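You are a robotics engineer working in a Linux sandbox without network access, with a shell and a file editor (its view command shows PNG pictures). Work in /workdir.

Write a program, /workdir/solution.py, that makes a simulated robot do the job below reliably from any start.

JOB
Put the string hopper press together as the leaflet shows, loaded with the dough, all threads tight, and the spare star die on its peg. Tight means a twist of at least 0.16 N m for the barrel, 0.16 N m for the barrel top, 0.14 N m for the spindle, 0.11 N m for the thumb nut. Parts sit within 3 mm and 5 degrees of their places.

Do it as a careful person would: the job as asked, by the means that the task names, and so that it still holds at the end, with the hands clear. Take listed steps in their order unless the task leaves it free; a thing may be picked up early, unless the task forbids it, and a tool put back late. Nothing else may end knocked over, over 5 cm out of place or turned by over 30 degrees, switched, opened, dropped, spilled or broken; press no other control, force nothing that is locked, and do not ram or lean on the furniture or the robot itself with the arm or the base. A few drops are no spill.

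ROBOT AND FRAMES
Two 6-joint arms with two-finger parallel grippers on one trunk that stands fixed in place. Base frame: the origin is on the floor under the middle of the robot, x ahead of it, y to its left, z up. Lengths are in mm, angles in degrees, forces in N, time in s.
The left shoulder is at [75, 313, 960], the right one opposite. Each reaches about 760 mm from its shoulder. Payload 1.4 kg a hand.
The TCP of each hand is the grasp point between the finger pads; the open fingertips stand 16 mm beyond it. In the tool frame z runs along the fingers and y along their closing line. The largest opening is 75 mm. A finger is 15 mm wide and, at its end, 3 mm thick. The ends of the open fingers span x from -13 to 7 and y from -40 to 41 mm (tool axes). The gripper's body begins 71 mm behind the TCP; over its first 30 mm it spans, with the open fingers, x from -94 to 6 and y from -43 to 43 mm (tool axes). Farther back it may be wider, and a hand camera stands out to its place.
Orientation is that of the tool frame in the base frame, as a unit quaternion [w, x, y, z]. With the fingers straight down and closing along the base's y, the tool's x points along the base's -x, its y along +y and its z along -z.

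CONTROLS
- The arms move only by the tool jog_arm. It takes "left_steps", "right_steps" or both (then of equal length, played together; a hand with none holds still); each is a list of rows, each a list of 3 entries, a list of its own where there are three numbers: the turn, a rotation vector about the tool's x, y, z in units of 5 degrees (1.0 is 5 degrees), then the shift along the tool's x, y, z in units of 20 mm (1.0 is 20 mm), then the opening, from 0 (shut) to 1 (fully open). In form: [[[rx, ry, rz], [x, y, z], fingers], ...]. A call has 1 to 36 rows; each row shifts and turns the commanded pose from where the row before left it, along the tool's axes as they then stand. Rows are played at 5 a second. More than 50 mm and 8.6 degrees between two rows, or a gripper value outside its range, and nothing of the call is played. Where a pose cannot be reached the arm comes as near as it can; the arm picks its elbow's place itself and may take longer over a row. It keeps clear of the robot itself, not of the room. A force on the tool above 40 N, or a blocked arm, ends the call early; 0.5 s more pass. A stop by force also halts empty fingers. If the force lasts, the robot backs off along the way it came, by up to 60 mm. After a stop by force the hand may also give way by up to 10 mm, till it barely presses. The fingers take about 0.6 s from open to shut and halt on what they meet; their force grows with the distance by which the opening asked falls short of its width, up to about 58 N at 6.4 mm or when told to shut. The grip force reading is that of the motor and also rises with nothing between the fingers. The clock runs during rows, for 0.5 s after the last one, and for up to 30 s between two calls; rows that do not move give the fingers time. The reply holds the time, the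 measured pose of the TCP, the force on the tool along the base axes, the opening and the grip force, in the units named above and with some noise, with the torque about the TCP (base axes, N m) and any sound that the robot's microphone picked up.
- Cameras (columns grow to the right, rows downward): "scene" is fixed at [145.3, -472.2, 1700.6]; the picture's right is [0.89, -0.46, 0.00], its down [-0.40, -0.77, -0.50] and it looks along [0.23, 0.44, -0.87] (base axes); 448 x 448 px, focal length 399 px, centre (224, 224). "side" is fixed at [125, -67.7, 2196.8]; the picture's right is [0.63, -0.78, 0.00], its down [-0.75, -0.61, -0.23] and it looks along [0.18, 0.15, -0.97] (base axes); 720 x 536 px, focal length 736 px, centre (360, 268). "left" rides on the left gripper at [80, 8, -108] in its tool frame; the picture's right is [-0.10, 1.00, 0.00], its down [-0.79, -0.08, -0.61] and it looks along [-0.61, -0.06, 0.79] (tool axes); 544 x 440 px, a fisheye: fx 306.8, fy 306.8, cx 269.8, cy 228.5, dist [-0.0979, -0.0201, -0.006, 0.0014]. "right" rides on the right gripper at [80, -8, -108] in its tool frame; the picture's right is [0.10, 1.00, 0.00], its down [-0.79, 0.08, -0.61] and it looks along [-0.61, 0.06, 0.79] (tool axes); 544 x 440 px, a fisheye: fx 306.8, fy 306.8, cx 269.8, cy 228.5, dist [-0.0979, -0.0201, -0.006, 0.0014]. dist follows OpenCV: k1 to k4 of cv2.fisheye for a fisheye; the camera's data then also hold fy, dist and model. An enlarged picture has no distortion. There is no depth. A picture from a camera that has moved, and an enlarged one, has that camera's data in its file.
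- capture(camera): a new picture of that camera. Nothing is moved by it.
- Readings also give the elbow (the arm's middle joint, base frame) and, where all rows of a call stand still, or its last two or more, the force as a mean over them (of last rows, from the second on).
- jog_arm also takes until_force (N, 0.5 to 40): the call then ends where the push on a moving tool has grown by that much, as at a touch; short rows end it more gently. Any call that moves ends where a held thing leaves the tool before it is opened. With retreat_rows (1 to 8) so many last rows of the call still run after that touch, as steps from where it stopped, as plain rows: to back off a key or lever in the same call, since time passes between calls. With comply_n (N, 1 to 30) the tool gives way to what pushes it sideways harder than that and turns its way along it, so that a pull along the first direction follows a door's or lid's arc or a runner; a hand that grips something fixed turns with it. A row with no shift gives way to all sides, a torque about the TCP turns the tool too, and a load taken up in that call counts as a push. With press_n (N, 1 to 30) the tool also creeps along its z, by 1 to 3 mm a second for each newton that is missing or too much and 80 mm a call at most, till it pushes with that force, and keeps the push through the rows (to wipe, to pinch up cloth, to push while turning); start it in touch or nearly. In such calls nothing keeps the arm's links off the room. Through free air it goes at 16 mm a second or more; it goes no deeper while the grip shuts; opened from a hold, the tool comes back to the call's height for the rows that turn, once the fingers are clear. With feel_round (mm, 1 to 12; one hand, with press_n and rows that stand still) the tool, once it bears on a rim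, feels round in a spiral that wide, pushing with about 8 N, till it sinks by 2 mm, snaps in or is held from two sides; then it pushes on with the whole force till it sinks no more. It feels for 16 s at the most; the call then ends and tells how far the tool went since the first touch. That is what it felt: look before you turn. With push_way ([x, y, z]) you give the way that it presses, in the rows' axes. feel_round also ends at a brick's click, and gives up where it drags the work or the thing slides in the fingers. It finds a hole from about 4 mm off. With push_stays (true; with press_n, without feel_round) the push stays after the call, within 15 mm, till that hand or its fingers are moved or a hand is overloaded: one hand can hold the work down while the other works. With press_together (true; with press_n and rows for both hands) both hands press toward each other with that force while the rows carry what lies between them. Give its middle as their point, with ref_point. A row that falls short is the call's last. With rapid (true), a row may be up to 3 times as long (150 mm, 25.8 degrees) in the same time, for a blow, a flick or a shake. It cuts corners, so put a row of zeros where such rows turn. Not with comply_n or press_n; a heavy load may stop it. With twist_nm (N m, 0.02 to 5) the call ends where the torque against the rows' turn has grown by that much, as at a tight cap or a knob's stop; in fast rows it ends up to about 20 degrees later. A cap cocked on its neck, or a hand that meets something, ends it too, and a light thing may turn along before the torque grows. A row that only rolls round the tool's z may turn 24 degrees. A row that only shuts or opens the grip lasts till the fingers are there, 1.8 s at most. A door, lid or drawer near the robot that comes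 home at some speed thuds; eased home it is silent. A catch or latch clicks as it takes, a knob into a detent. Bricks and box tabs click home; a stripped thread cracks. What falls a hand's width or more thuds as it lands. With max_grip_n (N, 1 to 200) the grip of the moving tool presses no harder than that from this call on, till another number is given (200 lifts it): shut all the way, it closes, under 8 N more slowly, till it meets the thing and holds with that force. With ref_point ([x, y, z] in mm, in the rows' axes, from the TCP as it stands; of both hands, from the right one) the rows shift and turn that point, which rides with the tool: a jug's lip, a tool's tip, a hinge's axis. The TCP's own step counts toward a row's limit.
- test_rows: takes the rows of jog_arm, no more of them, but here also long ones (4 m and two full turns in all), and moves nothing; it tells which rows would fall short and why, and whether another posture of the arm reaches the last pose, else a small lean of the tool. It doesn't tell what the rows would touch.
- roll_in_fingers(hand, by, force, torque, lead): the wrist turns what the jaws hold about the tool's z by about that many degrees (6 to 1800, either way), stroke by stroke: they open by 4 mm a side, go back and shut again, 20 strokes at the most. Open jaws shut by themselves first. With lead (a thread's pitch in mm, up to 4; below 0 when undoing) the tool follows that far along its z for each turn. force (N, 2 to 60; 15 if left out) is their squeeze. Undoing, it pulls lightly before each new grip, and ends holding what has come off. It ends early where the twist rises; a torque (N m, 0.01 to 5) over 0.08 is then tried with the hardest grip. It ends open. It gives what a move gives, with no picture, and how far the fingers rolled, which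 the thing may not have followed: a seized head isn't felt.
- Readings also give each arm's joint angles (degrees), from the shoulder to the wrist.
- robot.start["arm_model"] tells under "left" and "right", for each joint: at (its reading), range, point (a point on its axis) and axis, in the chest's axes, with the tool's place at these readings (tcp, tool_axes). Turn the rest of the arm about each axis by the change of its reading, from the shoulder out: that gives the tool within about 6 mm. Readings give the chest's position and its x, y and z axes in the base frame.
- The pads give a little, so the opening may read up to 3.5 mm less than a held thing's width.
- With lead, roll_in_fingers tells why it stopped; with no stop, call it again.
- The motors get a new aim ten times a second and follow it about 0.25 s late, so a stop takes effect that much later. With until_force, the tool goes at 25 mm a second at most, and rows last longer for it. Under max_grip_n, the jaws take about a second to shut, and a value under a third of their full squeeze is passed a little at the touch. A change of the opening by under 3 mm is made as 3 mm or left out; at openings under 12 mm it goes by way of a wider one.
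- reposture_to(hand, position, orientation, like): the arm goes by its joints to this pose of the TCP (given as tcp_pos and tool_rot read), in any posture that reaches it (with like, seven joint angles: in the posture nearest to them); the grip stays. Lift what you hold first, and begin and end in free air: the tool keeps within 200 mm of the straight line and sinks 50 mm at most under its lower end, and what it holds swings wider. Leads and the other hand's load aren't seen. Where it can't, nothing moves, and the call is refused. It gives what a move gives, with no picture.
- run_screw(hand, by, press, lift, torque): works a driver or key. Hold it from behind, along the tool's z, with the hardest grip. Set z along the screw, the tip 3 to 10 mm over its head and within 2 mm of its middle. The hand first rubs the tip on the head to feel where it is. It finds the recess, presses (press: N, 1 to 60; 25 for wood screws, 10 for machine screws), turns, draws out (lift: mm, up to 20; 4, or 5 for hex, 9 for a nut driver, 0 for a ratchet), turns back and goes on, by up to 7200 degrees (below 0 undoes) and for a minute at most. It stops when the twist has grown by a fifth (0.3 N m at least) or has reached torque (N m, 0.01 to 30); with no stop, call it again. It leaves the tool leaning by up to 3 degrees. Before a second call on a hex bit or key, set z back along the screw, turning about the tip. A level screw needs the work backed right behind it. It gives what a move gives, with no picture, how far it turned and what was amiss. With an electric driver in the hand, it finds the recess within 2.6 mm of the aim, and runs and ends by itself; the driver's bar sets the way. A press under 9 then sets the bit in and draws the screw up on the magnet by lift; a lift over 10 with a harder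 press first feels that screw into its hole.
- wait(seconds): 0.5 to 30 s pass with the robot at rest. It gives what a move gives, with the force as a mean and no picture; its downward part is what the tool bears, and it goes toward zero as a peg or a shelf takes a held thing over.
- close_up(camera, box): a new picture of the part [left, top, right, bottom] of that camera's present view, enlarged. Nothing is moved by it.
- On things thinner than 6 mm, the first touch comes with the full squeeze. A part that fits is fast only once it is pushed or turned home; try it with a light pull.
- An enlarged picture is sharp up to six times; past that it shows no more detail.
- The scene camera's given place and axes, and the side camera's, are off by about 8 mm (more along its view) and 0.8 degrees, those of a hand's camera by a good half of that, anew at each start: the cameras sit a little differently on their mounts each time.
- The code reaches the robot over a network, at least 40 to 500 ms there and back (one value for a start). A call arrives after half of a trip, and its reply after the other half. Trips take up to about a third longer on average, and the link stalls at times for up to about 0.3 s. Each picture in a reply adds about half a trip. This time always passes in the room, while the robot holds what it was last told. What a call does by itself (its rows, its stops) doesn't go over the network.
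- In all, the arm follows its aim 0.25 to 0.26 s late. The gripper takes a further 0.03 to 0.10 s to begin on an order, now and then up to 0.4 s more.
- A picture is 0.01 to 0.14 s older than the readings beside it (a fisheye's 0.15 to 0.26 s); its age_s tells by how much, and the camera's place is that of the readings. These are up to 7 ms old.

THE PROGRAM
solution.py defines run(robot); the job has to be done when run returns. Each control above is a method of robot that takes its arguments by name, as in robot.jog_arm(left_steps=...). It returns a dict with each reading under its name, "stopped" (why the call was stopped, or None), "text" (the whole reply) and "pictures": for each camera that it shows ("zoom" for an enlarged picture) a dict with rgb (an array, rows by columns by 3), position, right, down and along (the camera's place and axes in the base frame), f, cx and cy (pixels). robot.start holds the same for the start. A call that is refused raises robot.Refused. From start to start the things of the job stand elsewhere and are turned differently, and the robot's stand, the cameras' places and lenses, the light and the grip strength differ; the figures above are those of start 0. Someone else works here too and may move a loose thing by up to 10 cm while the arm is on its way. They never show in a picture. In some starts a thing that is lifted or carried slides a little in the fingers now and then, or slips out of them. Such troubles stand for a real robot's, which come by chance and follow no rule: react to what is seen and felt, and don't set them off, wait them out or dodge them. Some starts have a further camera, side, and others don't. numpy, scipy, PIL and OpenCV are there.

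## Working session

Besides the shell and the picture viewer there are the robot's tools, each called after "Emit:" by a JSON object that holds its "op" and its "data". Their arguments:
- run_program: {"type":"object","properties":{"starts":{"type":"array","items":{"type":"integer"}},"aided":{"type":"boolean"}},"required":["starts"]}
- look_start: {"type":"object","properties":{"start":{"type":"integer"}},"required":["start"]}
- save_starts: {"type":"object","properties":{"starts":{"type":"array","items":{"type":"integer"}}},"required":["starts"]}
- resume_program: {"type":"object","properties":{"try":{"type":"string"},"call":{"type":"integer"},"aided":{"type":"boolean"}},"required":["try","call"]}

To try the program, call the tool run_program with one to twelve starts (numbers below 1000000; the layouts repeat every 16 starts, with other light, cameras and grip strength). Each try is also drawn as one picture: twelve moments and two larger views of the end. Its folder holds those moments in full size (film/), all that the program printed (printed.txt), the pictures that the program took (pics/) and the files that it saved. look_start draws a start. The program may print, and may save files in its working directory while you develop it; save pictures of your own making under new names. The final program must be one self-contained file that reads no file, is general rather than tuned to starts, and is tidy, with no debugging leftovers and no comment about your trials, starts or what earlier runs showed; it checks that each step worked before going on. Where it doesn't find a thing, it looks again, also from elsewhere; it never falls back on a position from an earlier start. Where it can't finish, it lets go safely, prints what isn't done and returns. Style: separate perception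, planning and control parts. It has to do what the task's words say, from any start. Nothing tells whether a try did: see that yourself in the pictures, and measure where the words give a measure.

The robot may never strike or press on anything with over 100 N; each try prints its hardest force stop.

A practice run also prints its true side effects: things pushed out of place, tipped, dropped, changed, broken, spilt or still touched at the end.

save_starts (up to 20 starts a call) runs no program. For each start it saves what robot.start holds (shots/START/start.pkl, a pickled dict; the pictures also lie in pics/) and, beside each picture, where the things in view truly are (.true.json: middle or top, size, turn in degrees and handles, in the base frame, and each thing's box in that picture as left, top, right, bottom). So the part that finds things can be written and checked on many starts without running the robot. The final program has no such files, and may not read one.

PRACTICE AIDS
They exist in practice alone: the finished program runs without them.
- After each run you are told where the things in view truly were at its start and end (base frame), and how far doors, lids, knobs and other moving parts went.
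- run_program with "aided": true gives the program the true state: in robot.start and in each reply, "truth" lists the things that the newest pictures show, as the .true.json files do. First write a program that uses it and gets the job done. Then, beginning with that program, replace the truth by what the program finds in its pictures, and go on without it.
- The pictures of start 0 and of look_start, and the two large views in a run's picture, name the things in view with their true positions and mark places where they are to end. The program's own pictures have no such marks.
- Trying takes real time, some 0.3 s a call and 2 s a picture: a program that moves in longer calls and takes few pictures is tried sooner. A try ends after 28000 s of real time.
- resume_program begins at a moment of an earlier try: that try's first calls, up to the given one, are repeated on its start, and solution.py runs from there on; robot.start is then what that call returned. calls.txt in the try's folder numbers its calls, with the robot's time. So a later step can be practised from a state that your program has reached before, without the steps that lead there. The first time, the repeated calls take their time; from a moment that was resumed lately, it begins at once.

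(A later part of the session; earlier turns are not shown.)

```bash
cd /workdir && cat src/00_head.py src/10_geometry.py src/20_models.py src/25_chain.py
```

```text
"""Puts the string hopper press together as its leaflet shows.

Lengths are in mm, angles in degrees, forces in N. Poses are 4 x 4 matrices; a twist is a
shift followed by a rotation vector, both along the base axes.
"""

from dataclasses import dataclass
from functools import cache, cached_property

import cv2
import numpy as np
from scipy.spatial import ConvexHull
from scipy.spatial.transform import Rotation


class Trouble(Exception):
    """A step did not work out."""


# ======================================================================
# Geometry
# ======================================================================

UP = np.array([0.0, 0.0, 1.0])


def unit(v):
    v = np.asarray(v, float)
    return v / np.maximum(np.linalg.norm(v, axis=-1, keepdims=True), 1e-12)


def norm(v):
    return float(np.linalg.norm(v))


def wrap(angle, period=360.0):
    return (angle + period / 2) % period - period / 2


def rotation(vector):
    """Rotation matrix of a rotation vector in degrees."""
    return cv2.Rodrigues(np.radians(np.asarray(vector, float)))[0]


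def rotation_vector(matrix):
    return Rotation.from_matrix(matrix[:3, :3]).as_rotvec(degrees=True)


def pose(position=(0, 0, 0), turn=(0, 0, 0)):
    """4 x 4 pose from a position and a rotation matrix or vector."""
    turn = np.asarray(turn, float)
    result = np.eye(4)
    result[:3, :3] = turn if turn.ndim == 2 else rotation(turn)
    result[:3, 3] = position
    return result


def upright(x, y, z, yaw=0.0):
    return pose((x, y, z), (0, 0, yaw))


def inverse(frame):
    return pose(-frame[:3, :3].T @ frame[:3, 3], frame[:3, :3].T)


def apply(frame, points):
    return np.asarray(points, float) @ frame[:3, :3].T + frame[:3, 3]


def shifted(frame, shift):
    return pose(frame[:3, 3] + shift, frame[:3, :3])


def turned(frame, turn, pivot):
    """The frame turned by a rotation vector (base axes) about a point."""
    matrix = rotation(turn)
    return pose(pivot + matrix @ (frame[:3, 3] - pivot), matrix @ frame[:3, :3])


def nudged(frame, twist):
    """The frame shifted by twist[:3] and turned by twist[3:] about its origin."""
    return pose(frame[:3, 3] + twist[:3], rotation(twist[3:]) @ frame[:3, :3])


def difference(frame, reference):
    """The twist for which nudged(reference, twist) is the frame."""
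    return np.r_[frame[:3, 3] - reference[:3, 3],
                 rotation_vector(frame[:3, :3] @ reference[:3, :3].T)]


def carry_twist(origin, point):
    """The matrix that turns a twist about the origin into the same motion told about the point."""
    matrix = np.eye(6)
    matrix[:3, 3:] = np.radians(np.cross(np.eye(3), point - origin)).T
    return matrix


def yaw_of(frame):
    return np.degrees(np.arctan2(frame[1, 0], frame[0, 0]))


def lean_of(frame):
    """Rotation vector that takes the vertical to the frame's z axis."""
    axis = np.cross(UP, frame[:3, 2])
    return unit(axis) * np.degrees(np.arctan2(norm(axis), frame[2, 2]))


def heading(angle):
    return np.array([np.cos(np.radians(angle)), np.sin(np.radians(angle)), 0.0])


def bearing(vector):
    return np.degrees(np.arctan2(vector[1], vector[0]))


def spaced(length, step):
    count = max(1, int(round(length / step)))
    return (np.arange(count) + 0.5) / count


class Turned:
    """A solid of revolution; its profile (r, z) runs counter-clockwise round the material."""

    def __init__(self, profile, frame=None, plain=()):
        self.profile = np.array(profile, float)
        self.frame = np.eye(4) if frame is None else frame
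        self.back = inverse(self.frame)
        self.rims = [p for i, p in enumerate(self.profile) if p[0] > 0 and i not in plain]
        self.walls = [(a, b) for a, b in zip(self.profile, np.roll(self.profile, -1, 0))
                      if a[0] + b[0] > 0]

    def edges(self, eye, step):
        """Points and tangents of the rims and of the outline as seen from the eye."""
        eye = apply(self.back, eye)
        points, tangents = [np.zeros((0, 3))], [np.zeros((0, 3))]
        for r, z in self.rims:
            angle = 2 * np.pi * spaced(2 * np.pi * r, min(step, r))
            cos, sin = np.cos(angle), np.sin(angle)
            points.append(np.c_[r * cos, r * sin, np.full_like(cos, z)])
            tangents.append(np.c_[-sin, cos, 0 * cos])
        for (r0, z0), (r1, z1) in self.walls:
            if z1 - z0 < step:
                continue
            cosine = (r0 + (r0 - r1) * (z0 - eye[2]) / (z1 - z0)) / max(norm(eye[:2]), 1e-6)
            for side in (-1, 1) if abs(cosine) < 1 else ():
                out = heading(bearing(eye) + side * np.degrees(np.arccos(cosine)))
                a, b = out * r0 + UP * z0, out * r1 + UP * z1
                points.append(a + np.outer(spaced(norm(b - a), step), b - a))
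                tangents.append(np.tile(unit(b - a), (len(points[-1]), 1)))
        return apply(self.frame, np.vstack(points)), np.vstack(tangents) @ self.frame[:3, :3].T

    def hides(self, points, eye):
        """Which of the points have this solid between them and the eye."""
        p = apply(self.back, points)
        sight = apply(self.back, eye) - p
        reach = np.linalg.norm(sight, axis=1)
        d = sight / reach[:, None]
        d[np.abs(d[:, 2]) < 1e-9, 2] = 1e-9
        hidden = np.zeros(len(p), bool)
        for (r0, z0), (r1, z1) in self.walls:
            if abs(z1 - z0) < 1e-6:
                t = (z0 - p[:, 2]) / d[:, 2]
                r = np.hypot(p[:, 0] + t * d[:, 0], p[:, 1] + t * d[:, 1])
                hidden |= (t > 0.3) & (t < reach) & (r > min(r0, r1)) & (r < max(r0, r1) - 0.01)
                continue
            slope = (r1 - r0) / (z1 - z0)
            r = r0 - 0.02 * np.sign(z1 - z0) + slope * (p[:, 2] - z0)
            a = d[:, 0] ** 2 + d[:, 1] ** 2 - (slope * d[:, 2]) ** 2 + 1e-12
            b = p[:, 0] * d[:, 0] + p[:, 1] * d[:, 1] - r * slope * d[:, 2]
            square = b * b - a * (p[:, 0] ** 2 + p[:, 1] ** 2 - r * r)
            for sign in (-1, 1):
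                t = (-b + sign * np.sqrt(np.maximum(square, 0))) / a
                z = p[:, 2] + t * d[:, 2]
                hidden |= ((square > 0) & (t > 0.3) & (t < reach)
                           & (z > min(z0, z1)) & (z < max(z0, z1)))
        return hidden

    def distance(self, points):
        """How far the points lie outside the solid (negative inside)."""
        p = apply(self.back, points)
        flat = np.c_[np.hypot(p[:, 0], p[:, 1]), p[:, 2]]
        nearest, inside = np.full(len(p), np.inf), np.zeros(len(p), bool)
        for a, b in self.walls:
            share = np.clip((flat - a) @ (b - a) / ((b - a) @ (b - a)), 0, 1)
            nearest = np.minimum(nearest, np.hypot(*(flat - a - np.outer(share, b - a)).T))
            if a[1] != b[1]:
                share = (flat[:, 1] - a[1]) / (b[1] - a[1])
                inside ^= (((flat[:, 1] >= a[1]) != (flat[:, 1] >= b[1]))
                           & (flat[:, 0] < a[0] + share * (b[0] - a[0])))
        return np.where(inside, -nearest, nearest)

    def hulls(self):
        """Corners of convex pieces whose pictures together make up the solid's picture."""
        ring = np.array([heading(angle) for angle in range(0, 360, 15)])
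        return [apply(self.frame, np.vstack([ring * r + UP * z for r, z in (a, b)]))
                for a, b in self.walls if b[1] > a[1]]


class Block:
    """The convex hull of some corners. Its edges are its outline and its sharp creases.

    seams are heights at which it goes on in another block, without an edge.
    """

    def __init__(self, corners, crease=40.0, seams=()):
        self.corners = np.array(corners, float)
        hull = ConvexHull(self.corners)
        self.planes = hull.equations
        pairs = [(f, g, np.delete(hull.simplices[f], k))
                 for f, row in enumerate(hull.neighbors) for k, g in enumerate(row) if g > f]
        pairs = [pair for pair in pairs
                 if not any((self.corners[pair[2], 2] == z).all() for z in seams)]
        self.faces = np.array([pair[:2] for pair in pairs])
        self.ends = self.corners[np.array([pair[2] for pair in pairs])]
        normals = self.planes[self.faces, :3]
        self.sharp = (normals[:, 0] * normals[:, 1]).sum(1) < np.cos(np.radians(crease))

    def edges(self, eye, step):
        facing = (self.planes @ np.r_[eye, 1] > 0)[self.faces].sum(1)
        points, tangents = [np.zeros((0, 3))], [np.zeros((0, 3))]
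        for a, b in self.ends[(facing == 1) | ((facing == 2) & self.sharp)]:
            if norm(b - a) > 0.4 * step:
                points.append(a + np.outer(spaced(norm(b - a), step), b - a))
                tangents.append(np.tile(unit(b - a), (len(points[-1]), 1)))
        return np.vstack(points), np.vstack(tangents)

    def hides(self, points, eye):
        start = points @ self.planes[:, :3].T + self.planes[:, 3] + 0.05
        rate = (eye - points) @ self.planes[:, :3].T
        t = -start / np.where(np.abs(rate) < 1e-9, 1e-9, rate)
        enter = np.where(rate < 0, t, 0).max(1)
        leave = np.where(rate >= 0, t, 1).min(1)
        return enter < leave

    def distance(self, points):
        return (points @ self.planes[:, :3].T + self.planes[:, 3]).max(1)

    def hulls(self):
        return [self.corners]


class Lines:
    """Edges that belong to no solid of their own: a closed line through some corners."""

    def __init__(self, corners):
        self.corners = np.array(corners, float)

    def edges(self, eye, step):
        pairs = list(zip(self.corners, np.roll(self.corners, -1, 0)))
        points = [a + np.outer(spaced(norm(b - a), step), b - a) for a, b in pairs]
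        tangents = [np.tile(unit(b - a), (len(p), 1)) for (a, b), p in zip(pairs, points)]
        return np.vstack(points), np.vstack(tangents)

    def hides(self, points, eye):
        return np.zeros(len(points), bool)

    def distance(self, points):
        return np.full(len(points), np.inf)

    def hulls(self):
        return []


class Group:
    """Shapes that stand together at some pose. Those of a blank group show no edges."""

    def __init__(self, shapes, frame=None, blank=False):
        self.shapes, self.blank = shapes, blank
        self.pose = np.eye(4) if frame is None else frame.copy()

    @property
    def position(self):
        return self.pose[:3, 3]

    def edges(self, eye, step):
        eye = apply(inverse(self.pose), eye)
        parts = [(np.zeros((0, 3)),) * 2]
        parts += [shape.edges(eye, step) for shape in self.shapes if not self.blank]
        points, tangents = map(np.vstack, zip(*parts))
        return apply(self.pose, points), tangents @ self.pose[:3, :3].T

    def hides(self, points, eye):
        back = inverse(self.pose)
        points, eye = apply(back, points), apply(back, eye)
        hidden = np.zeros(len(points), bool)
        for shape in self.shapes:
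            if not hidden.all():
                hidden[~hidden] = shape.hides(points[~hidden], eye)
        return hidden

    def distance(self, points):
        points = apply(inverse(self.pose), points)
        return np.min([np.full(len(points), np.inf),
                       *(shape.distance(points) for shape in self.shapes)], 0)

    def hulls(self):
        return [apply(self.pose, hull) for shape in self.shapes for hull in shape.hulls()]


def rod(a, b, radius):
    a, b = np.array(a, float), np.array(b, float)
    z = unit(b - a)
    x = unit(np.cross(z, [0.3, 1.0, 0.1]))
    profile = [(0, 0), (radius, 0), (radius, norm(b - a)), (0, norm(b - a))]
    return Turned(profile, pose(a, np.c_[x, np.cross(z, x), z]), plain=(1, 2))


def slab(x, y, z, length, width, radius, pieces=6):
    """Corners of a level rectangle with rounded corners."""
    corners = []
    for quarter, (sx, sy) in enumerate(((1, 1), (-1, 1), (-1, -1), (1, -1))):
        centre = np.array([x + sx * (length / 2 - radius), y + sy * (width / 2 - radius), z])
        angles = np.linspace(0, 90, pieces + 1) if radius else [0]
        corners += [centre + radius * heading(90 * quarter + a) for a in angles]
    return corners


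def box(x, y, z):
    """The block between these ranges along the three axes."""
    return Block([(a, b, c) for a in x for b in y for c in z])


# ======================================================================
# The kit and the hand. Each part has its own frame, with z up from its underside.
# ======================================================================

PLATE = (-25.0, 183.6, 135.6, 30.0)     # middle along x, length, width, corner radius
PEG_X = -89.1                           # the stand's frame lies on the axis of its ring
RING_WIDTH, RING_TOP = 54.0, 82.0
TRAY_FLOOR = 4.0


@dataclass(eq=False)
class Kind:
    """What is known of a part beforehand."""

    name: str
    shapes: list
    colours: tuple              # the colour classes that it shows
    height: float
    radius: float
    seat: tuple = (0, 0, 0)     # its place in the stand's frame
    period: float = 0.0         # the turn after which it looks the same; 0 if it is round
    rest: float = TRAY_FLOOR    # the height over the table at which it waits
    holder: tuple = ()          # shapes that stay behind when it is taken
    patch: tuple = ()           # the shapes that show its colour, if not all do
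    width: float = 0.0          # where it is gripped: its width there,
    grip: float = 0.0           # the height of the fingertips,
    leeway: float = 2.0         # how far that may be off,
    squeeze: float = 30.0       # the force,
    bite: float = 9.0           # how much less than its width the fingers are asked for,
    tilt: float = 10.0          # and the tilt of the hand that suits best
    weight: float = 0.0
    mouth: float = 0.0          # the height of its underside when it first meets the press
    release: float = 0.0        # and when it is let go or its thread begins
    pitch: float = 0.0
    tight: float = 0.0          # the twist in N m that it needs


def stand_shapes():
    x, length, width, corner = PLATE
    levels = ((2.0, 1.4), (3.4, 0.0), (10.3, 0.0), (11.7, 1.4))
    plate = [c for z, cut in levels
             for c in slab(x, 0, z, length - 2 * cut, width - 2 * cut, corner - cut)]
    shapes = [
        Block(plate, crease=60),
        Turned([(20.4, 61), (36.03, 61), (36.03, 70), (27.02, 70), (27.02, 81.15), (26.4, 82),
                (24.8, 82), (24.1, 81.3), (24.1, 79), (20.4, 79), (20.4, 70)], plain=(5, 7)),
        Turned([(0, 11.7), (13, 11.7), (13, 19.8), (2.7, 19.8), (2.7, 27.8), (1.45, 29.9),
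                (0, 29.9)], pose((PEG_X, 0, 0)))]
    for out in map(heading, (0, 120, 240)):
        shapes += [rod(out * 55.85 + UP * 18, out * 54.4 + UP * 38, 4.2),
                   rod(out * 52.6 + UP * 46, out * 38.7 + UP * 60, 4.2),
                   Turned([(0, 11.7), (7.9, 11.7), (5.95, 16.7), (0, 16.7)], pose(out * 56.1))]
    return shapes


def handle_shapes():
    shapes = [box((-11, 11), (-11, 11), (3.5, 11.5)), Lines(slab(0, 0, 11.5, 9.8, 9.8, 0))]
    for side in (-1, 1):
        levels = ((0, 2), (2, 0), (13, 0), (15, 2))
        wood = [c for z, cut in levels
                for c in slab(41 * side, 0, z, 42 - 2 * cut, 18 - 2 * cut, 3 - cut, 2)]
        shapes += [Block(wood, crease=89), box((11 * side, 20 * side), (-7, 7), (3.5, 11.5))]
    return shapes


STAND = Kind(
    "stand", stand_shapes(), ("red", "brass"), RING_TOP, 130, period=360, rest=0,
    width=RING_WIDTH, grip=74.5, squeeze=50)
STAR_DIE = Kind(
    "star die", [Turned([(0, 0), (23.5, 0), (23.5, 3), (0, 3)])],
    ("pale",), 3, 23.5, (PEG_X, 0, 19.8), rest=14, width=47, grip=-2.5, leeway=1.5, squeeze=20, weight=0.3,
    mouth=29.9, release=21)
BRASS_DIE = Kind(
    "brass die",
    [Turned([(0, 0), (23, 0), (23.5, 0.5), (23.5, 2.5), (23, 3), (0, 3)], plain=(1, 3))],
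    ("brass",), 3, 23.5, (0, 0, 79), rest=14, width=47, grip=-0.7, leeway=1, squeeze=20, tilt=0, weight=0.3,
    mouth=82, release=82)
BARREL = Kind(
    "barrel",
    [Turned([(27.5, 0), (31, 0), (31, 15), (26.6, 18), (26.6, 82), (22.5, 82), (22.5, 12),
             (27.5, 12)])],
    ("brass",), 82, 31, (0, 0, 70), width=53.2, grip=52, squeeze=40, weight=3.3,
    mouth=82, release=76, pitch=2, tight=0.16)
DOUGH = Kind(
    "dough",
    [Turned([(0, 0), (18.7, 0), (20.7, 2), (20.7, 51), (18.7, 54), (0, 54)], plain=(1, 3))],
    ("pale",), 54, 20.7, (0, 0, 82), width=41.4, grip=41, squeeze=3, bite=6.5, weight=0.8,
    mouth=152, release=115)
PISTON = Kind(
    "piston",
    [Turned([(0, 0), (20.1, 0), (21.5, 1.4), (21.5, 8), (8, 8), (8, 24), (0, 24)], plain=(1,))],
    ("pale",), 24, 21.5, (0, 0, 136), width=16, grip=13, squeeze=30, weight=0.5,
    mouth=152, release=138)
TOP = Kind(
    "barrel top",
    [Turned([(27, 0), (30.5, 0), (30.5, 20.2), (26.4, 24.4), (11.1, 24.4), (11.1, 36.4),
             (5.8, 36.4), (5.3, 18), (27, 18)], plain=(7, 8))],
    ("brass",), 36.4, 30.5, (0, 0, 140), width=61, grip=7, squeeze=40, weight=1.8,
    mouth=152, release=146, pitch=2, tight=0.16)
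SPINDLE = Kind(
    "spindle",
    [Turned([(0, 0), (4.9, 0), (4.9, 60), (12, 60), (12, 72), (3, 72), (3, 88.5), (2, 90), (0, 90)],
            plain=(2, 5, 6)), box((-4.15, 4.15), (-4.15, 4.15), (72, 79.5))],
    ("pale",), 90, 12, (0, 0, 160), period=90,
    patch=(Turned([(0, 60), (12, 60), (12, 72), (4, 72), (3, 90), (0, 90)]),),
    holder=(Turned([(6.2, 0), (11, 0), (11, 22), (6.2, 22)]),),
    width=24, grip=60, squeeze=40, weight=0.8, mouth=176.4, release=170, pitch=2, tight=0.14)
HANDLE = Kind(
    "cross handle", handle_shapes(), ("wood", "pale"), 15, 63, (0, 0, 228.5), period=180,
    width=22, grip=4, leeway=1.2, squeeze=40, weight=0.6, mouth=246.5, release=229)
NUT = Kind(
    "thumb nut", [Turned([(0, 0), (11, 0), (11, 20), (6, 24), (0, 24)])],
    ("brass",), 24, 11, (0, 0, 240), width=22, grip=8, squeeze=30, weight=0.5,
    mouth=250, release=245, pitch=1, tight=0.11)
PARTS = (STAR_DIE, BRASS_DIE, BARREL, DOUGH, PISTON, TOP, SPINDLE, HANDLE, NUT)


@cache
def held_shapes(kind, gap):
    """A part's shapes between fingers that close along its y. The dough gives in the grip."""
    if kind is not DOUGH:
        return kind.shapes
    ring = np.array([heading(angle) for angle in np.arange(0, 360, 7.5)]) * (1, gap / kind.width, 0)
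    return [Block(np.vstack([ring * r + UP * z for r, z in kind.shapes[0].profile if r]), crease=30)]


FULL_GAP = 75.0
FINGERTIP = np.array([0.6, 0.0, 16.0])      # the middle between the fingers' ends, in tool axes
FINGER_FRONT = 6.55
# Cuts through a finger: z, back edge inside and outside, thickness in front and at the back.
FINGER_CUTS = ((16.0, -5.3, -5.3, 2.96, 2.96), (-10.65, -28.1, -28.1, 7.14, 7.04),
               (-32.0, -42.7, -48.7, 15.6, 14.65), (-50.0, -96.0, -96.0, 23.0, 18.0),
               (-60.0, -96.0, -96.0, 23.0, 18.0))
# Balls (x, y, z, radius) round the gripper's body, its camera and the wrist.
HAND_BALLS = np.array([(x, y, -80, 22) for x in (-80, -45, -10) for y in (-42, -14, 14, 42)]
                      + [(88, y, -120, 26) for y in (-12, 12)] + [(45, 0, -135, 28)]
                      + [(-44, 0, z, 48) for z in (-130, -170, -210, -240)], float)


def finger_cut(index, gap, side):
    z, inner_back, outer_back, front, back = FINGER_CUTS[index]
    y = gap / 2 + 0.0246 * (FINGERTIP[2] - z)
    return np.array([(FINGER_FRONT, side * y, z), (inner_back, side * y, z),
                     (outer_back, side * (y + back), z), (FINGER_FRONT, side * (y + front), z)])


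def hand_shapes(gap):
    """The gripper as its camera sees it; only the fingers' ends are modelled closely."""
    seams = [cut[0] for cut in FINGER_CUTS[1:]]
    pieces = [[Block(np.vstack([finger_cut(i, gap, side), finger_cut(i + 1, gap, side)]), 170, seams)
               for side in (-1, 1)] for i in range(len(FINGER_CUTS) - 1)]
    body = box((-100, 12), (-66, 66), (-200, -56))
    return [*pieces[0], *pieces[1], Group([*pieces[2], *pieces[3], body], blank=True)]


@cache
def hand_balls(gap):
    """Balls (x, y, z, radius) that cover the hand's surface, in tool axes."""
    points = []
    for side in (-1, 1):
        for i, rows in enumerate((6, 3, 3)):
            for share in np.arange(rows + (i == 2)) / rows:
                cut = (1 - share) * finger_cut(i, gap, side) + share * finger_cut(i + 1, gap, side)
                for a, b in (cut[:2], cut[2:]):
                    points += list(np.linspace(a, b, 2 + int(norm(a - b) / 9)))
    return np.vstack([np.c_[points, np.zeros(len(points))], HAND_BALLS])


class Chain:
    """One arm's joints, as its readings tell them."""

    def __init__(self, model, chest):
        self.used = [i for i, (low, high) in enumerate(model["range"]) if high > low]
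        self.zero = np.array(model["at"], float)[self.used]
        self.low, self.high = np.array(model["range"], float)[self.used].T
        self.points = apply(chest, model["point"])[self.used]
        self.axes = unit(np.array(model["axis"], float)[self.used]) @ chest[:3, :3].T
        axes = Rotation.from_matrix(np.array(model["tool_axes"], float).T).as_matrix()
        self.tool = chest @ pose(model["tcp"], axes)

    def forward(self, joints):
        """The tool's pose, its twist for a degree of each joint, and the joints' places."""
        turn, shift, points, axes = np.eye(3), np.zeros(3), [], []
        for point, axis, change in zip(self.points, self.axes, joints - self.zero):
            points.append(turn @ point + shift)
            axes.append(turn @ axis)
            turn = turn @ rotation(axis * change)
            shift = points[-1] - turn @ point
        tool, points, axes = pose(shift, turn) @ self.tool, np.array(points), np.array(axes)
        rates = np.c_[np.radians(np.cross(axes, tool[:3, 3] - points)), axes].T
        return tool, rates, points


def solve_joints(forward, target, joints, low=-np.inf, high=np.inf):
    """Joint angles within the limits that bring the tool to the target, or None."""
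    weights, last = np.array([1, 1, 1, 4, 4, 4.0]), np.inf
    for _ in range(30):
        tool, rates = forward(joints)[:2]
        miss, rates = difference(target, tool) * weights, rates * weights[:, None]
        if norm(miss) < 0.03:
            return joints
        if abs(last - norm(miss)) < 0.003 * norm(miss):
            break
        change = np.linalg.solve(rates.T @ rates + 0.02 * np.eye(6), rates.T @ miss)
        change *= min(1.0, 30 / max(np.abs(change).max(), 1e-9))
        joints, last = np.clip(joints + change, low, high), norm(miss)
    return None
```

```bash
cd /workdir && cat src/30_fit.py src/32_search.py src/34_reckon.py src/36_world.py
```

```text
# ======================================================================
# Perception: pictures, and fitting models to their edges
# ======================================================================

PIXEL_MIDDLE = 0.5
FIELD_ANGLE = 1.25      # radians off a camera's axis up to which its lens model is trusted
EDGE_CONTRAST = 12.0
FAINTEST_EDGE = 0.2
EDGE_NOISE = 1.2        # pixels


def camera_pose(picture):
    axes = np.array([picture["right"], picture["down"], picture["along"]], float).T
    return pose(picture["position"], Rotation.from_matrix(axes).as_matrix())


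def pick_pixels(image, pixels):
    flat = np.asarray(pixels, np.float32).reshape(-1, 2)
    padded = np.resize(flat, (-(-len(flat) // 512), 512, 2))
    values = cv2.remap(image, padded, None, cv2.INTER_LINEAR, borderMode=cv2.BORDER_REPLICATE)
    return values.reshape(padded.shape[0] * 512, -1)[:len(flat)].reshape(*pixels.shape[:-1], -1)


def ramp(values, low, high):
    return np.clip((values - low) / (high - low), 0, 1)


class View:
    """A picture, with the pose of its camera and the things known to stand before it."""

    def __init__(self, picture, frame=None):
        self.rgb = picture["rgb"]
        self.height, self.width = self.rgb.shape[:2]
        self.f = float(picture["f"])
        self.centre = np.array([picture["cx"], picture["cy"]], float) - PIXEL_MIDDLE
        self.dist = np.array(picture["dist"], float) if "dist" in picture else None
        self.pose = camera_pose(picture) if frame is None else frame
        self.screens = []
        self.smoothed, self.classes = {}, {}

    @property
    def eye(self):
        return self.pose[:3, 3]

    def bend(self, angle):
        k1, k2, k3, k4 = self.dist
        square = angle * angle
        return angle * (1 + square * (k1 + square * (k2 + square * (k3 + square * k4))))

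    def project(self, points):
        """Pixels of points in the base frame; far outside the picture for those not in sight."""
        local = apply(inverse(self.pose), np.atleast_2d(points))
        radial = np.maximum(np.hypot(local[:, 0], local[:, 1]), 1e-9)
        angle = np.arctan2(radial, local[:, 2])
        limited = np.minimum(angle, FIELD_ANGLE)
        spread = np.tan(limited) if self.dist is None else self.bend(limited)
        spread = np.where(angle > FIELD_ANGLE, 20.0, spread)
        return self.centre + local[:, :2] * (self.f * spread / radial)[:, None]

    def rays(self, pixels):
        flat = (np.atleast_2d(pixels) - self.centre) / self.f
        if self.dist is not None:
            radial = np.maximum(np.linalg.norm(flat, axis=1), 1e-9)
            angles = np.linspace(0, FIELD_ANGLE, 200)
            flat = flat * (np.tan(np.interp(radial, self.bend(angles), angles)) / radial)[:, None]
        return unit(np.c_[flat, np.ones(len(flat))]) @ self.pose[:3, :3].T

    def on_level(self, pixels, z):
        """Where the sight lines through these pixels meet the height z."""
        rays = self.rays(pixels)
        return self.eye + rays * ((z - self.eye[2]) / np.minimum(rays[:, 2], -1e-6))[:, None]

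    def inside(self, pixels, margin=2):
        return ((pixels >= margin) & (pixels <= (self.width - 1 - margin,
                                                 self.height - 1 - margin))).all(-1)

    def shows(self, points):
        return self.inside(self.project(points)) & ~Group(self.screens).hides(points, self.eye)

    def scale(self, point):
        """Pixels for a millimetre at this point."""
        return self.f / norm(point - self.eye)

    def sample(self, pixels, blur=0.8):
        """Colours at these pixels, with the dark tones stretched."""
        if blur not in self.smoothed:
            tones = 100 * np.log(self.rgb.astype(np.float32) + 60)
            self.smoothed[blur] = cv2.GaussianBlur(tones, (0, 0), blur)
        return pick_pixels(self.smoothed[blur], pixels)

    def colour(self, *names):
        """How much each pixel belongs to one of these colour classes, from 0 to 1."""
        if not self.classes:
            rgb = cv2.GaussianBlur(self.rgb.astype(np.float32), (0, 0), 0.8) + 4
            hue, saturation, value = cv2.split(cv2.cvtColor(rgb, cv2.COLOR_RGB2HSV))
            hue = wrap(hue)
            green = ramp(rgb[..., 1] / np.maximum(rgb[..., 0], rgb[..., 2]), 1.04, 1.10)
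            self.classes = {
                "green": green * ramp(value, 35, 55),
                "red": ramp(abs(hue - 3), 15, 9) * ramp(saturation, 0.32, 0.45),
                "wood": ramp(abs(hue - 22), 15, 10) * ramp(saturation, 0.3, 0.4),
                "brass": ramp(abs(hue - 43), 22, 15) * ramp(saturation, 0.36, 0.5),
                "pale": ramp(saturation, 0.34, 0.24) * ramp(value, 100, 135) * (1 - green)}
        return np.max([self.classes[name] for name in names], 0).astype(np.float32)

    @cached_property
    def blind(self):
        """The pixels in which the hand or what it holds is in the way."""
        size = (self.width // 6, self.height // 6)
        pixels = (np.stack(np.meshgrid(*map(np.arange, size)), -1).reshape(-1, 2) + 0.5) * 6
        hidden = Group(self.screens).hides(self.eye + 400 * self.rays(pixels), self.eye)
        mask = cv2.dilate(hidden.reshape(size[::-1]).astype(np.float32), np.ones((2, 2)))
        return cv2.resize(mask, (self.width, self.height))

    def silhouette(self, body):
        mask = np.zeros((self.height, self.width), np.uint8)
        for hull in body.hulls():
            corners = np.round(16 * self.project(hull)).astype(np.int32)
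            cv2.fillConvexPoly(mask, cv2.convexHull(corners), 1, cv2.LINE_8, 4)
        return mask


class Outline:
    """The edges of one body that one view should show."""

    def __init__(self, view, body, obstacles=(), spacing=5.0):
        self.view, self.body = view, body
        step = max(spacing / view.scale(body.position), 0.5)
        points, tangents = body.edges(view.eye, step)
        seen = view.inside(view.project(points), 4)
        seen[seen] = ~Group([body, *obstacles]).hides(points[seen], view.eye)
        self.points = apply(inverse(body.pose), points[seen])
        self.tangents = tangents[seen] @ body.pose[:3, :3]

    def __len__(self):
        return len(self.points)

    def place(self):
        """The edge points in the base frame, their pixels, and the edges' normals there."""
        points = apply(self.body.pose, self.points)
        pixels = self.view.project(points)
        ahead = self.view.project(points + 0.1 * self.tangents @ self.body.pose[:3, :3].T)
        along = unit(ahead - pixels)
        return points, pixels, np.c_[-along[:, 1], along[:, 0]]

    def contrast(self, pixels, normals, blur):
        """How strongly the picture changes across the edges at these pixels, from 0 to 1."""
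        along = normals[..., ::-1] * (1, -1) * 1.5 * blur
        change = sum(self.view.sample(pixels + 0.7 * blur * normals + k * along, blur)
                     - self.view.sample(pixels - 0.7 * blur * normals + k * along, blur)
                     for k in (-1, 1))
        strength = np.linalg.norm(change, axis=-1) / 2
        return strength / (strength + EDGE_CONTRAST) * self.view.inside(pixels)

    def offsets(self, reach):
        """For each point, the way along its normal to the likeliest edge, and its worth."""
        _, pixels, normals = self.place()
        blur = 0.8 if reach < 5 else 1.4 if reach < 10 else 2.4
        count = np.ceil(reach / blur * 1.6)
        steps = np.arange(-count, count + 1) * blur / 1.6
        strength = self.contrast(pixels[:, None] + steps[:, None] * normals[:, None],
                                 normals[:, None], blur)
        before, middle, after = strength[:, :-2], strength[:, 1:-1], strength[:, 2:]
        peak = (middle >= before) & (middle > after) & (middle > FAINTEST_EDGE)
        way = steps[1:-1] + (blur / 3.2) * (before - after) / np.minimum(
            before - 2 * middle + after, -1e-6)
        merit = np.where(peak, middle * np.exp(-2.0 * (steps[1:-1] / reach) ** 2), 0)
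        rows, best = np.arange(len(pixels)), merit.argmax(1)
        return way[rows, best] * peak[rows, best], (middle * peak)[rows, best]

    def support(self, reach=2.0):
        """The share of the edge points that have an edge of the picture close by."""
        if len(self) < 8:
            return 0.0
        way, worth = self.offsets(max(reach, 2.0) + 1)
        return float(np.mean((worth > 0) & (np.abs(way) < reach)))

    def best_shift(self, reach):
        """The shift in the picture, up to reach pixels, that suits the edges best."""
        _, pixels, normals = self.place()
        every = slice(None, None, max(1, len(pixels) // 150))
        shift = np.zeros(2)
        while reach > 2:
            blur = 0.8 if reach < 12 else 1.4 if reach < 24 else 2.4
            count = np.ceil(reach / blur / 1.5)
            line = np.arange(-count, count + 1) * blur * 1.5
            grid = shift + np.stack(np.meshgrid(line, line), -1).reshape(-1, 2)
            scores = self.contrast(pixels[every] + grid[:, None], normals[None, every], blur)
            shift = grid[scores.mean(1).argmax()]
            reach = 0 if blur == 0.8 else 2.5 * blur
        return shift


@dataclass
class Fit:
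    """Where a body was seen, how surely, and the share of its edges that bear it out."""

    pose: np.ndarray
    covariance: np.ndarray
    support: float


def fit_edges(view, expected, spread, obstacles=(), slide=0.0, reach=8.0):
    """Moves a body from its expected pose till it lies on the picture's edges.

    spread is that pose's covariance, or its six standard deviations. The body is first slid
    across the picture by up to slide mm; then edges are sought up to reach pixels away.
    """
    covariance = np.asarray(spread, float)
    covariance = covariance if covariance.ndim == 2 else np.diag(covariance ** 2)
    prior = np.linalg.inv(covariance)
    body, obstacles = Group(expected.shapes, expected.pose), [*view.screens, *obstacles]
    outline = Outline(view, body, obstacles)
    if slide and len(outline) >= 8:
        middle = outline.place()[0].mean(0)
        shift = outline.best_shift(min(slide * view.scale(middle), 90))
        ray = view.rays(view.project(middle) + shift)[0]
        body.pose = shifted(body.pose, view.eye + ray * norm(middle - view.eye) - middle)
    reaches = [r for r in (20, 14, 10, 7, 5, 3, 2, 2) if r <= reach]
    for stage, radius in enumerate(reaches):
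        if stage == len(reaches) - 2 or (stage == 0 and slide) or radius == 10:
            outline = Outline(view, body, obstacles)
        if len(outline) < 8:
            return Fit(expected.pose, covariance, 0.0)
        _, pixels, normals = outline.place()
        way, worth = outline.offsets(radius)
        found = pixels + way[:, None] * normals
        for _ in range(3):
            points = apply(body.pose, outline.points)
            pixels = view.project(points)
            gradient = np.stack([((view.project(points + 0.05 * axis) - pixels) * normals).sum(1)
                                 for axis in np.eye(3)], 1) / 0.05
            rates = np.c_[gradient, np.radians(np.cross(points - body.position, gradient))]
            miss = ((found - pixels) * normals).sum(1)
            weight = worth / (1 + (3 * miss / radius) ** 2) ** 2 / max(EDGE_NOISE, radius / 2) ** 2
            matrix = prior + rates.T @ (rates * weight[:, None])
            vector = prior @ difference(expected.pose, body.pose) + rates.T @ (miss * weight)
            body.pose = nudged(body.pose, np.linalg.solve(matrix, vector))
    return Fit(body.pose, np.linalg.inv(matrix), outline.support())


# ======================================================================
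# Perception: searching a picture for a part
# ======================================================================

WORK_AREA = ((120.0, 800.0), (-560.0, 640.0))       # what the arms can reach of the table


def in_work_area(point):
    return all(low < value < high for value, (low, high) in zip(point, WORK_AREA))


def waiting(kind, frame):
    """The part as it waits to be taken."""
    return Group([*kind.shapes, Group(kind.holder, blank=True)], frame)


def match_colour(view, kind, body, reach=0):
    """Slides the part's silhouette by up to reach pixels to where its colour fills it and ends.

    Returns a score of at most 1, and the shift.
    """
    shape = view.silhouette(Group(kind.patch or kind.shapes, body.pose))
    left, top, width, height = cv2.boundingRect(shape)
    rim = max(2, int(0.12 * np.sqrt(shape.sum())))
    if not 12 < shape.sum() < 0.5 * shape.size:
        return 0.0, np.zeros(2)
    pad = rim + reach

    def window(image, margin):
        image = cv2.copyMakeBorder(image, pad, pad, pad, pad, cv2.BORDER_CONSTANT, value=0)
        return image[top + pad - margin:top + pad + height + margin,
                     left + pad - margin:left + pad + width + margin].astype(np.float32)

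    inner = window(shape, rim)
    outer = cv2.dilate(inner, cv2.getStructuringElement(cv2.MORPH_ELLIPSE, (2 * rim + 1,) * 2)) - inner
    seen = window(1 - view.blind, pad)
    colour = window(view.colour(*kind.colours), pad) * seen
    filled, spilt = (cv2.matchTemplate(colour, mask, cv2.TM_CCORR) / np.maximum(
        cv2.matchTemplate(seen, mask, cv2.TM_CCORR), 0.75 * mask.sum()) for mask in (inner, outer))
    _, score, _, place = cv2.minMaxLoc(filled - spilt)
    return score, np.array(place, float) - reach


def colour_candidates(view, kind, table):
    """Poses at which patches of the part's colour could be the part, the likeliest first."""
    mask = (view.colour(kind.colours[0]) * (1 - view.blind) > 0.5).astype(np.uint8)
    mask = cv2.morphologyEx(mask, cv2.MORPH_CLOSE, np.ones((3, 3)))
    _, _, stats, middles = cv2.connectedComponentsWithStats(mask)
    lift = UP * kind.height * (0.2 if kind is STAND else 0.7)
    level, found = table + kind.rest + lift[2], []
    for (_, _, width, height, area), middle in zip(stats[1:], middles[1:]):
        spot = view.on_level(middle, level)[0]
        size = view.scale(spot) * kind.radius
        if not in_work_area(spot) or not 0.1 * size < np.sqrt(area) < 3 * size + 60 * view.scale(spot):
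            continue
        tried = []
        for yaw in np.arange(0, kind.period, 12) if kind.period > 90 else [0]:
            body = Group(kind.shapes, pose(spot - lift, UP * yaw))
            for reach in (int(max(width / 2, height / 2, size)), 3):
                score, shift = match_colour(view, kind, body, reach)
                moved = view.on_level(view.project(body.position + lift) + shift, level)[0]
                body.pose[:3, 3] = moved - lift
                if score < 0.2:
                    break
            tried.append((score, body.pose))
        found += sorted(tried, key=lambda item: -item[0])[:3]
    return [frame for score, frame in sorted(found, key=lambda item: -item[0]) if score > 0.25]


def search(view, kind, table, doubt=3.0, most=4):
    """Sightings (score, pose) of the part in the view, the best first.

    doubt is how far the table's height and the camera's place may be off.
    """
    spread = (15, 15, doubt + 2, doubt / 6, doubt / 6, 10 if kind.period > 90 else 0.01)
    sightings = []
    for frame in colour_candidates(view, kind, table)[:most]:
        seen = fit_edges(view, waiting(kind, frame), spread, reach=10 if kind is STAND else 5)
        body = waiting(kind, seen.pose)
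        edges = Outline(view, body, view.screens).support(1.2)
        sightings.append((edges * max(match_colour(view, kind, body, 1)[0], 0), seen.pose))
    return sorted(sightings, key=lambda item: -item[0])


# ======================================================================
# Perception: where the hands and the stand truly are
# ======================================================================

SIDES = ("left", "right")
USUAL_TABLE = 720.0
# An arm's errors, six of each: of its joints' zeros, of its foot, of its tool, the joints'
# play, their sag under load, and a slack that holds only near the present posture.
ZEROS, FOOT, TOOL, PLAY, SAG, SLACK = (slice(i, i + 6) for i in range(0, 36, 6))
SLACK_SPREAD = np.array([0.8, 0.8, 0.8, 0.2, 0.2, 0.2])
ERROR_SPREAD = np.r_[[3.0] * 6, 8, 8, 8, 1, 1, 1, 0.7, 0.7, 0.7, 0.4, 0.4, 0.4,
                     [0.08] * 6, [0.1] * 6, SLACK_SPREAD]
USUAL_PLAY = np.array([-0.15, 0, 0, 0, -0.08, -0.08])
STAND_SLOT = slice(72, 78)


class Reckoner:
    """A Kalman filter that learns each arm's errors and the stand's pose from looks at it."""

    def __init__(self, chains):
        self.chains = chains
        self.slots = {side: slice(36 * i, 36 * i + 36) for i, side in enumerate(SIDES)}
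        self.errors = np.zeros(72)
        for slot in self.slots.values():
            self.errors[slot][PLAY] = USUAL_PLAY
        self.stand = upright(0, 0, USUAL_TABLE)
        self.covariance = np.diag(np.r_[ERROR_SPREAD, ERROR_SPREAD, 50, 50, 25, 0.03, 0.03, 20] ** 2)

    @property
    def table(self):
        return self.stand[2, 3]

    def forward(self, side, joints, play):
        """Like Chain.forward, for the true tool; also how its pose hangs on the errors."""
        chain, errors = self.chains[side], self.errors[self.slots[side]]
        lever = chain.forward(joints)[1][2]
        tool, rates, places = chain.forward(
            joints + errors[ZEROS] + errors[PLAY] * play + errors[SAG] * lever)
        tool = shifted(turned(tool, errors[FOOT][3:], places[0]), errors[FOOT][:3])
        axes = np.kron(np.eye(2), tool[:3, :3])
        tool = nudged(tool, axes @ errors[TOOL] + errors[SLACK])
        return tool, rates, places, np.hstack([rates, carry_twist(places[0], tool[:3, 3]), axes,
                                               rates * play, rates * lever, np.eye(6)])

    def note_motion(self, side, degrees):
        """An arm has moved by so many degrees, which wears off what was known of its slack."""
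        kept = np.exp(-degrees / 15)
        slack = np.arange(78)[self.slots[side]][SLACK]
        self.errors[slack] *= kept
        self.covariance[slack] *= kept
        self.covariance[:, slack] *= kept
        self.covariance[slack, slack] += (1 - kept ** 2) * SLACK_SPREAD ** 2

    def doubt_stand(self, shift, turn):
        """The stand may have slid by about this much."""
        self.covariance[STAND_SLOT, STAND_SLOT] += np.diag([shift, shift, 0, 0, 0, turn]) ** 2

    def put_stand(self, frame):
        self.stand = upright(*frame[:2, 3], self.table, yaw_of(frame))
        self.doubt_stand(30, 10)

    def sight_model(self, side, joints, play):
        """How the stand's apparent pose hangs on all errors, and that pose's covariance."""
        tool, _, _, rates = self.forward(side, joints, play)
        matrix = np.zeros((6, 78))
        matrix[:, self.slots[side]] = -carry_twist(tool[:3, 3], self.stand[:3, 3]) @ rates
        matrix[:, STAND_SLOT] = np.eye(6)
        return matrix, matrix @ self.covariance @ matrix.T

    def take_in(self, side, joints, play, seen):
        """Learns from a fit of the stand that was made with sight_model's covariance."""
        miss = difference(seen.pose, self.stand)
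        matrix, spread = self.sight_model(side, joints, play)
        if miss @ np.linalg.solve(spread, miss) > 25:
            self.doubt_stand(2 + norm(miss[:2]), 0.5 + abs(miss[5]))
            matrix, spread = self.sight_model(side, joints, play)
        gain = self.covariance @ matrix.T @ np.linalg.inv(spread)
        change = gain @ miss
        self.errors += change[:72]
        self.stand = nudged(self.stand, change[STAND_SLOT])
        self.covariance -= gain @ (spread - seen.covariance) @ gain.T
        self.covariance = (self.covariance + self.covariance.T) / 2


class World:
    """What is known of the table: the press so far, the loose parts, and the bare top."""

    CELL = 5.0

    def __init__(self, reckoner):
        self.reckoner = reckoner
        self.fitted = {}        # the parts in the press, with their poses in the stand's frame
        self.loose = {}         # the other parts, with their poses
        axes = [np.arange(low, high, self.CELL) for low, high in WORK_AREA]
        self.cells = np.stack(np.meshgrid(*axes, indexing="ij"), -1)
        self.bare = np.zeros(self.cells.shape[:2], bool)

    @property
    def stand(self):
        return self.reckoner.stand

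    @property
    def table(self):
        return self.reckoner.table

    def press(self, without=None):
        parts = [Group(kind.shapes, frame) for kind, frame in self.fitted.items() if kind is not without]
        return Group([*STAND.shapes, *parts], self.stand)

    def others(self, without=None):
        return [waiting(kind, frame) for kind, frame in self.loose.items() if kind is not without]

    def obstacles(self, without=None):
        return [*([] if without is STAND else [self.press(without)]), *self.others(without)]

    def map_bare_table(self, view):
        points = np.c_[self.cells.reshape(-1, 2), np.full(self.bare.size, self.table)]
        green = pick_pixels(view.colour("green"), view.project(points))[:, 0] > 0.6
        steep = unit(view.eye - points)[:, 2] > 0.5
        self.bare |= (green & steep & view.shows(points)).reshape(self.bare.shape)

    def fix_hand(self, arm, view, slide=4.0, reach=14, least=0.5):
        """Finds the hand's pose against the press from a picture of it. Tells if that worked."""
        state = arm.side, arm.joints, arm.play
        spread = self.reckoner.sight_model(*state)[1]
        seen = fit_edges(view, self.press(), spread, self.others(), slide, reach)
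        if seen.support >= least:
            self.reckoner.take_in(*state, seen)
            arm.place_view(view)
        return seen.support >= least

    def fix_part(self, view, kind, slide=10.0):
        """Finds a loose part's exact pose from a close picture. Tells if it is there."""
        spread = (slide, slide, 3, 0.4, 0.4, 5 if kind.period > 90 else 0.01)
        seen = fit_edges(view, waiting(kind, self.loose[kind]), spread, self.obstacles(kind), slide, 14)
        there = seen.support > 0.55 and match_colour(view, kind, Group([], seen.pose), 2)[0] > 0.2
        if there:
            self.loose[kind] = upright(*seen.pose[:3, 3], yaw_of(seen.pose))
        return there

    def find_stand(self, views, doubt):
        """Searches pictures for the stand. Tells if it was found."""
        sightings = [s for view in views for s in search(view, STAND, self.table, doubt)[:1]]
        score, frame = max(sightings, key=lambda item: item[0], default=(0, None))
        if score > 0.3:
            self.reckoner.put_stand(frame)
        return score > 0.3

    def find_parts(self, view, kinds):
        """Searches a picture for these parts; of two claims on a place the better one wins."""
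        claims = [(score, kind, frame) for kind in kinds
                  for score, frame in search(view, kind, self.table) if score > 0.25]
        taken = [Group(STAND.shapes, self.stand)]
        taken += [waiting(kind, frame) for kind, frame in self.loose.items() if kind not in kinds]
        found = []
        for _, kind, frame in sorted(claims, key=lambda claim: -claim[0]):
            middle = apply(frame, [UP * kind.height / 2])
            if kind not in found and all(body.distance(middle)[0] > 0.6 * min(kind.radius, 25)
                                         and norm(body.position[:2] - middle[0, :2]) > 25
                                         for body in taken):
                found.append(kind)
                taken.append(waiting(kind, frame))
                self.loose[kind] = frame
        return found


def fit_camera_mount(arm, view):
    """Corrects the camera's place on the hand by where it shows the fingers. Tells if it could."""
    hand, view.screens = view.screens[0], []
    about_camera = carry_twist(view.eye, hand.position)
    spread = about_camera @ np.diag([3, 3, 3, 0.3, 0.3, 0.3]) ** 2 @ about_camera.T
    sight, seen = unit(hand.position - view.eye), None
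    for depth in (0, -6, 6, -12, 12):
        start = Group(hand.shapes, shifted(hand.pose, depth * sight))
        if seen is None or seen.support < 0.92:
            fit = fit_edges(view, start, spread, slide=12, reach=20)
            seen = fit if seen is None or fit.support > seen.support else seen
    if seen.support > 0.8:
        arm.mount = inverse(seen.pose) @ view.pose
    arm.place_view(view)
    return seen.support > 0.8


def fit_hold(arm, view, spread=(2.5, 1.5, 2.5, 2, 4, 2)):
    """Finds how the part sits in the fingers. Tells if it could."""
    load, kind = view.screens.pop(), arm.held
    axes = np.kron(np.eye(2), arm.tool[:3, :3])
    about_grip = carry_twist(apply(arm.tool, FINGERTIP), load.position) @ axes
    covariance = about_grip @ np.diag(np.square(spread)) @ about_grip.T
    seen = fit_edges(view, load, covariance, slide=3, reach=14)
    if seen.support < 0.6:
        second = fit_edges(view, load, 9 * covariance, slide=10, reach=20)
        seen = max(seen, second, key=lambda result: result.support)
    if seen.support > 0.45:
        arm.hold = inverse(arm.tool) @ seen.pose
    arm.place_view(view)
    return seen.support > 0.45


def around(point, radius):
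    """Points that span a ball, for a picture to take in."""
    return point + radius * np.vstack([np.eye(3), -np.eye(3)])
```

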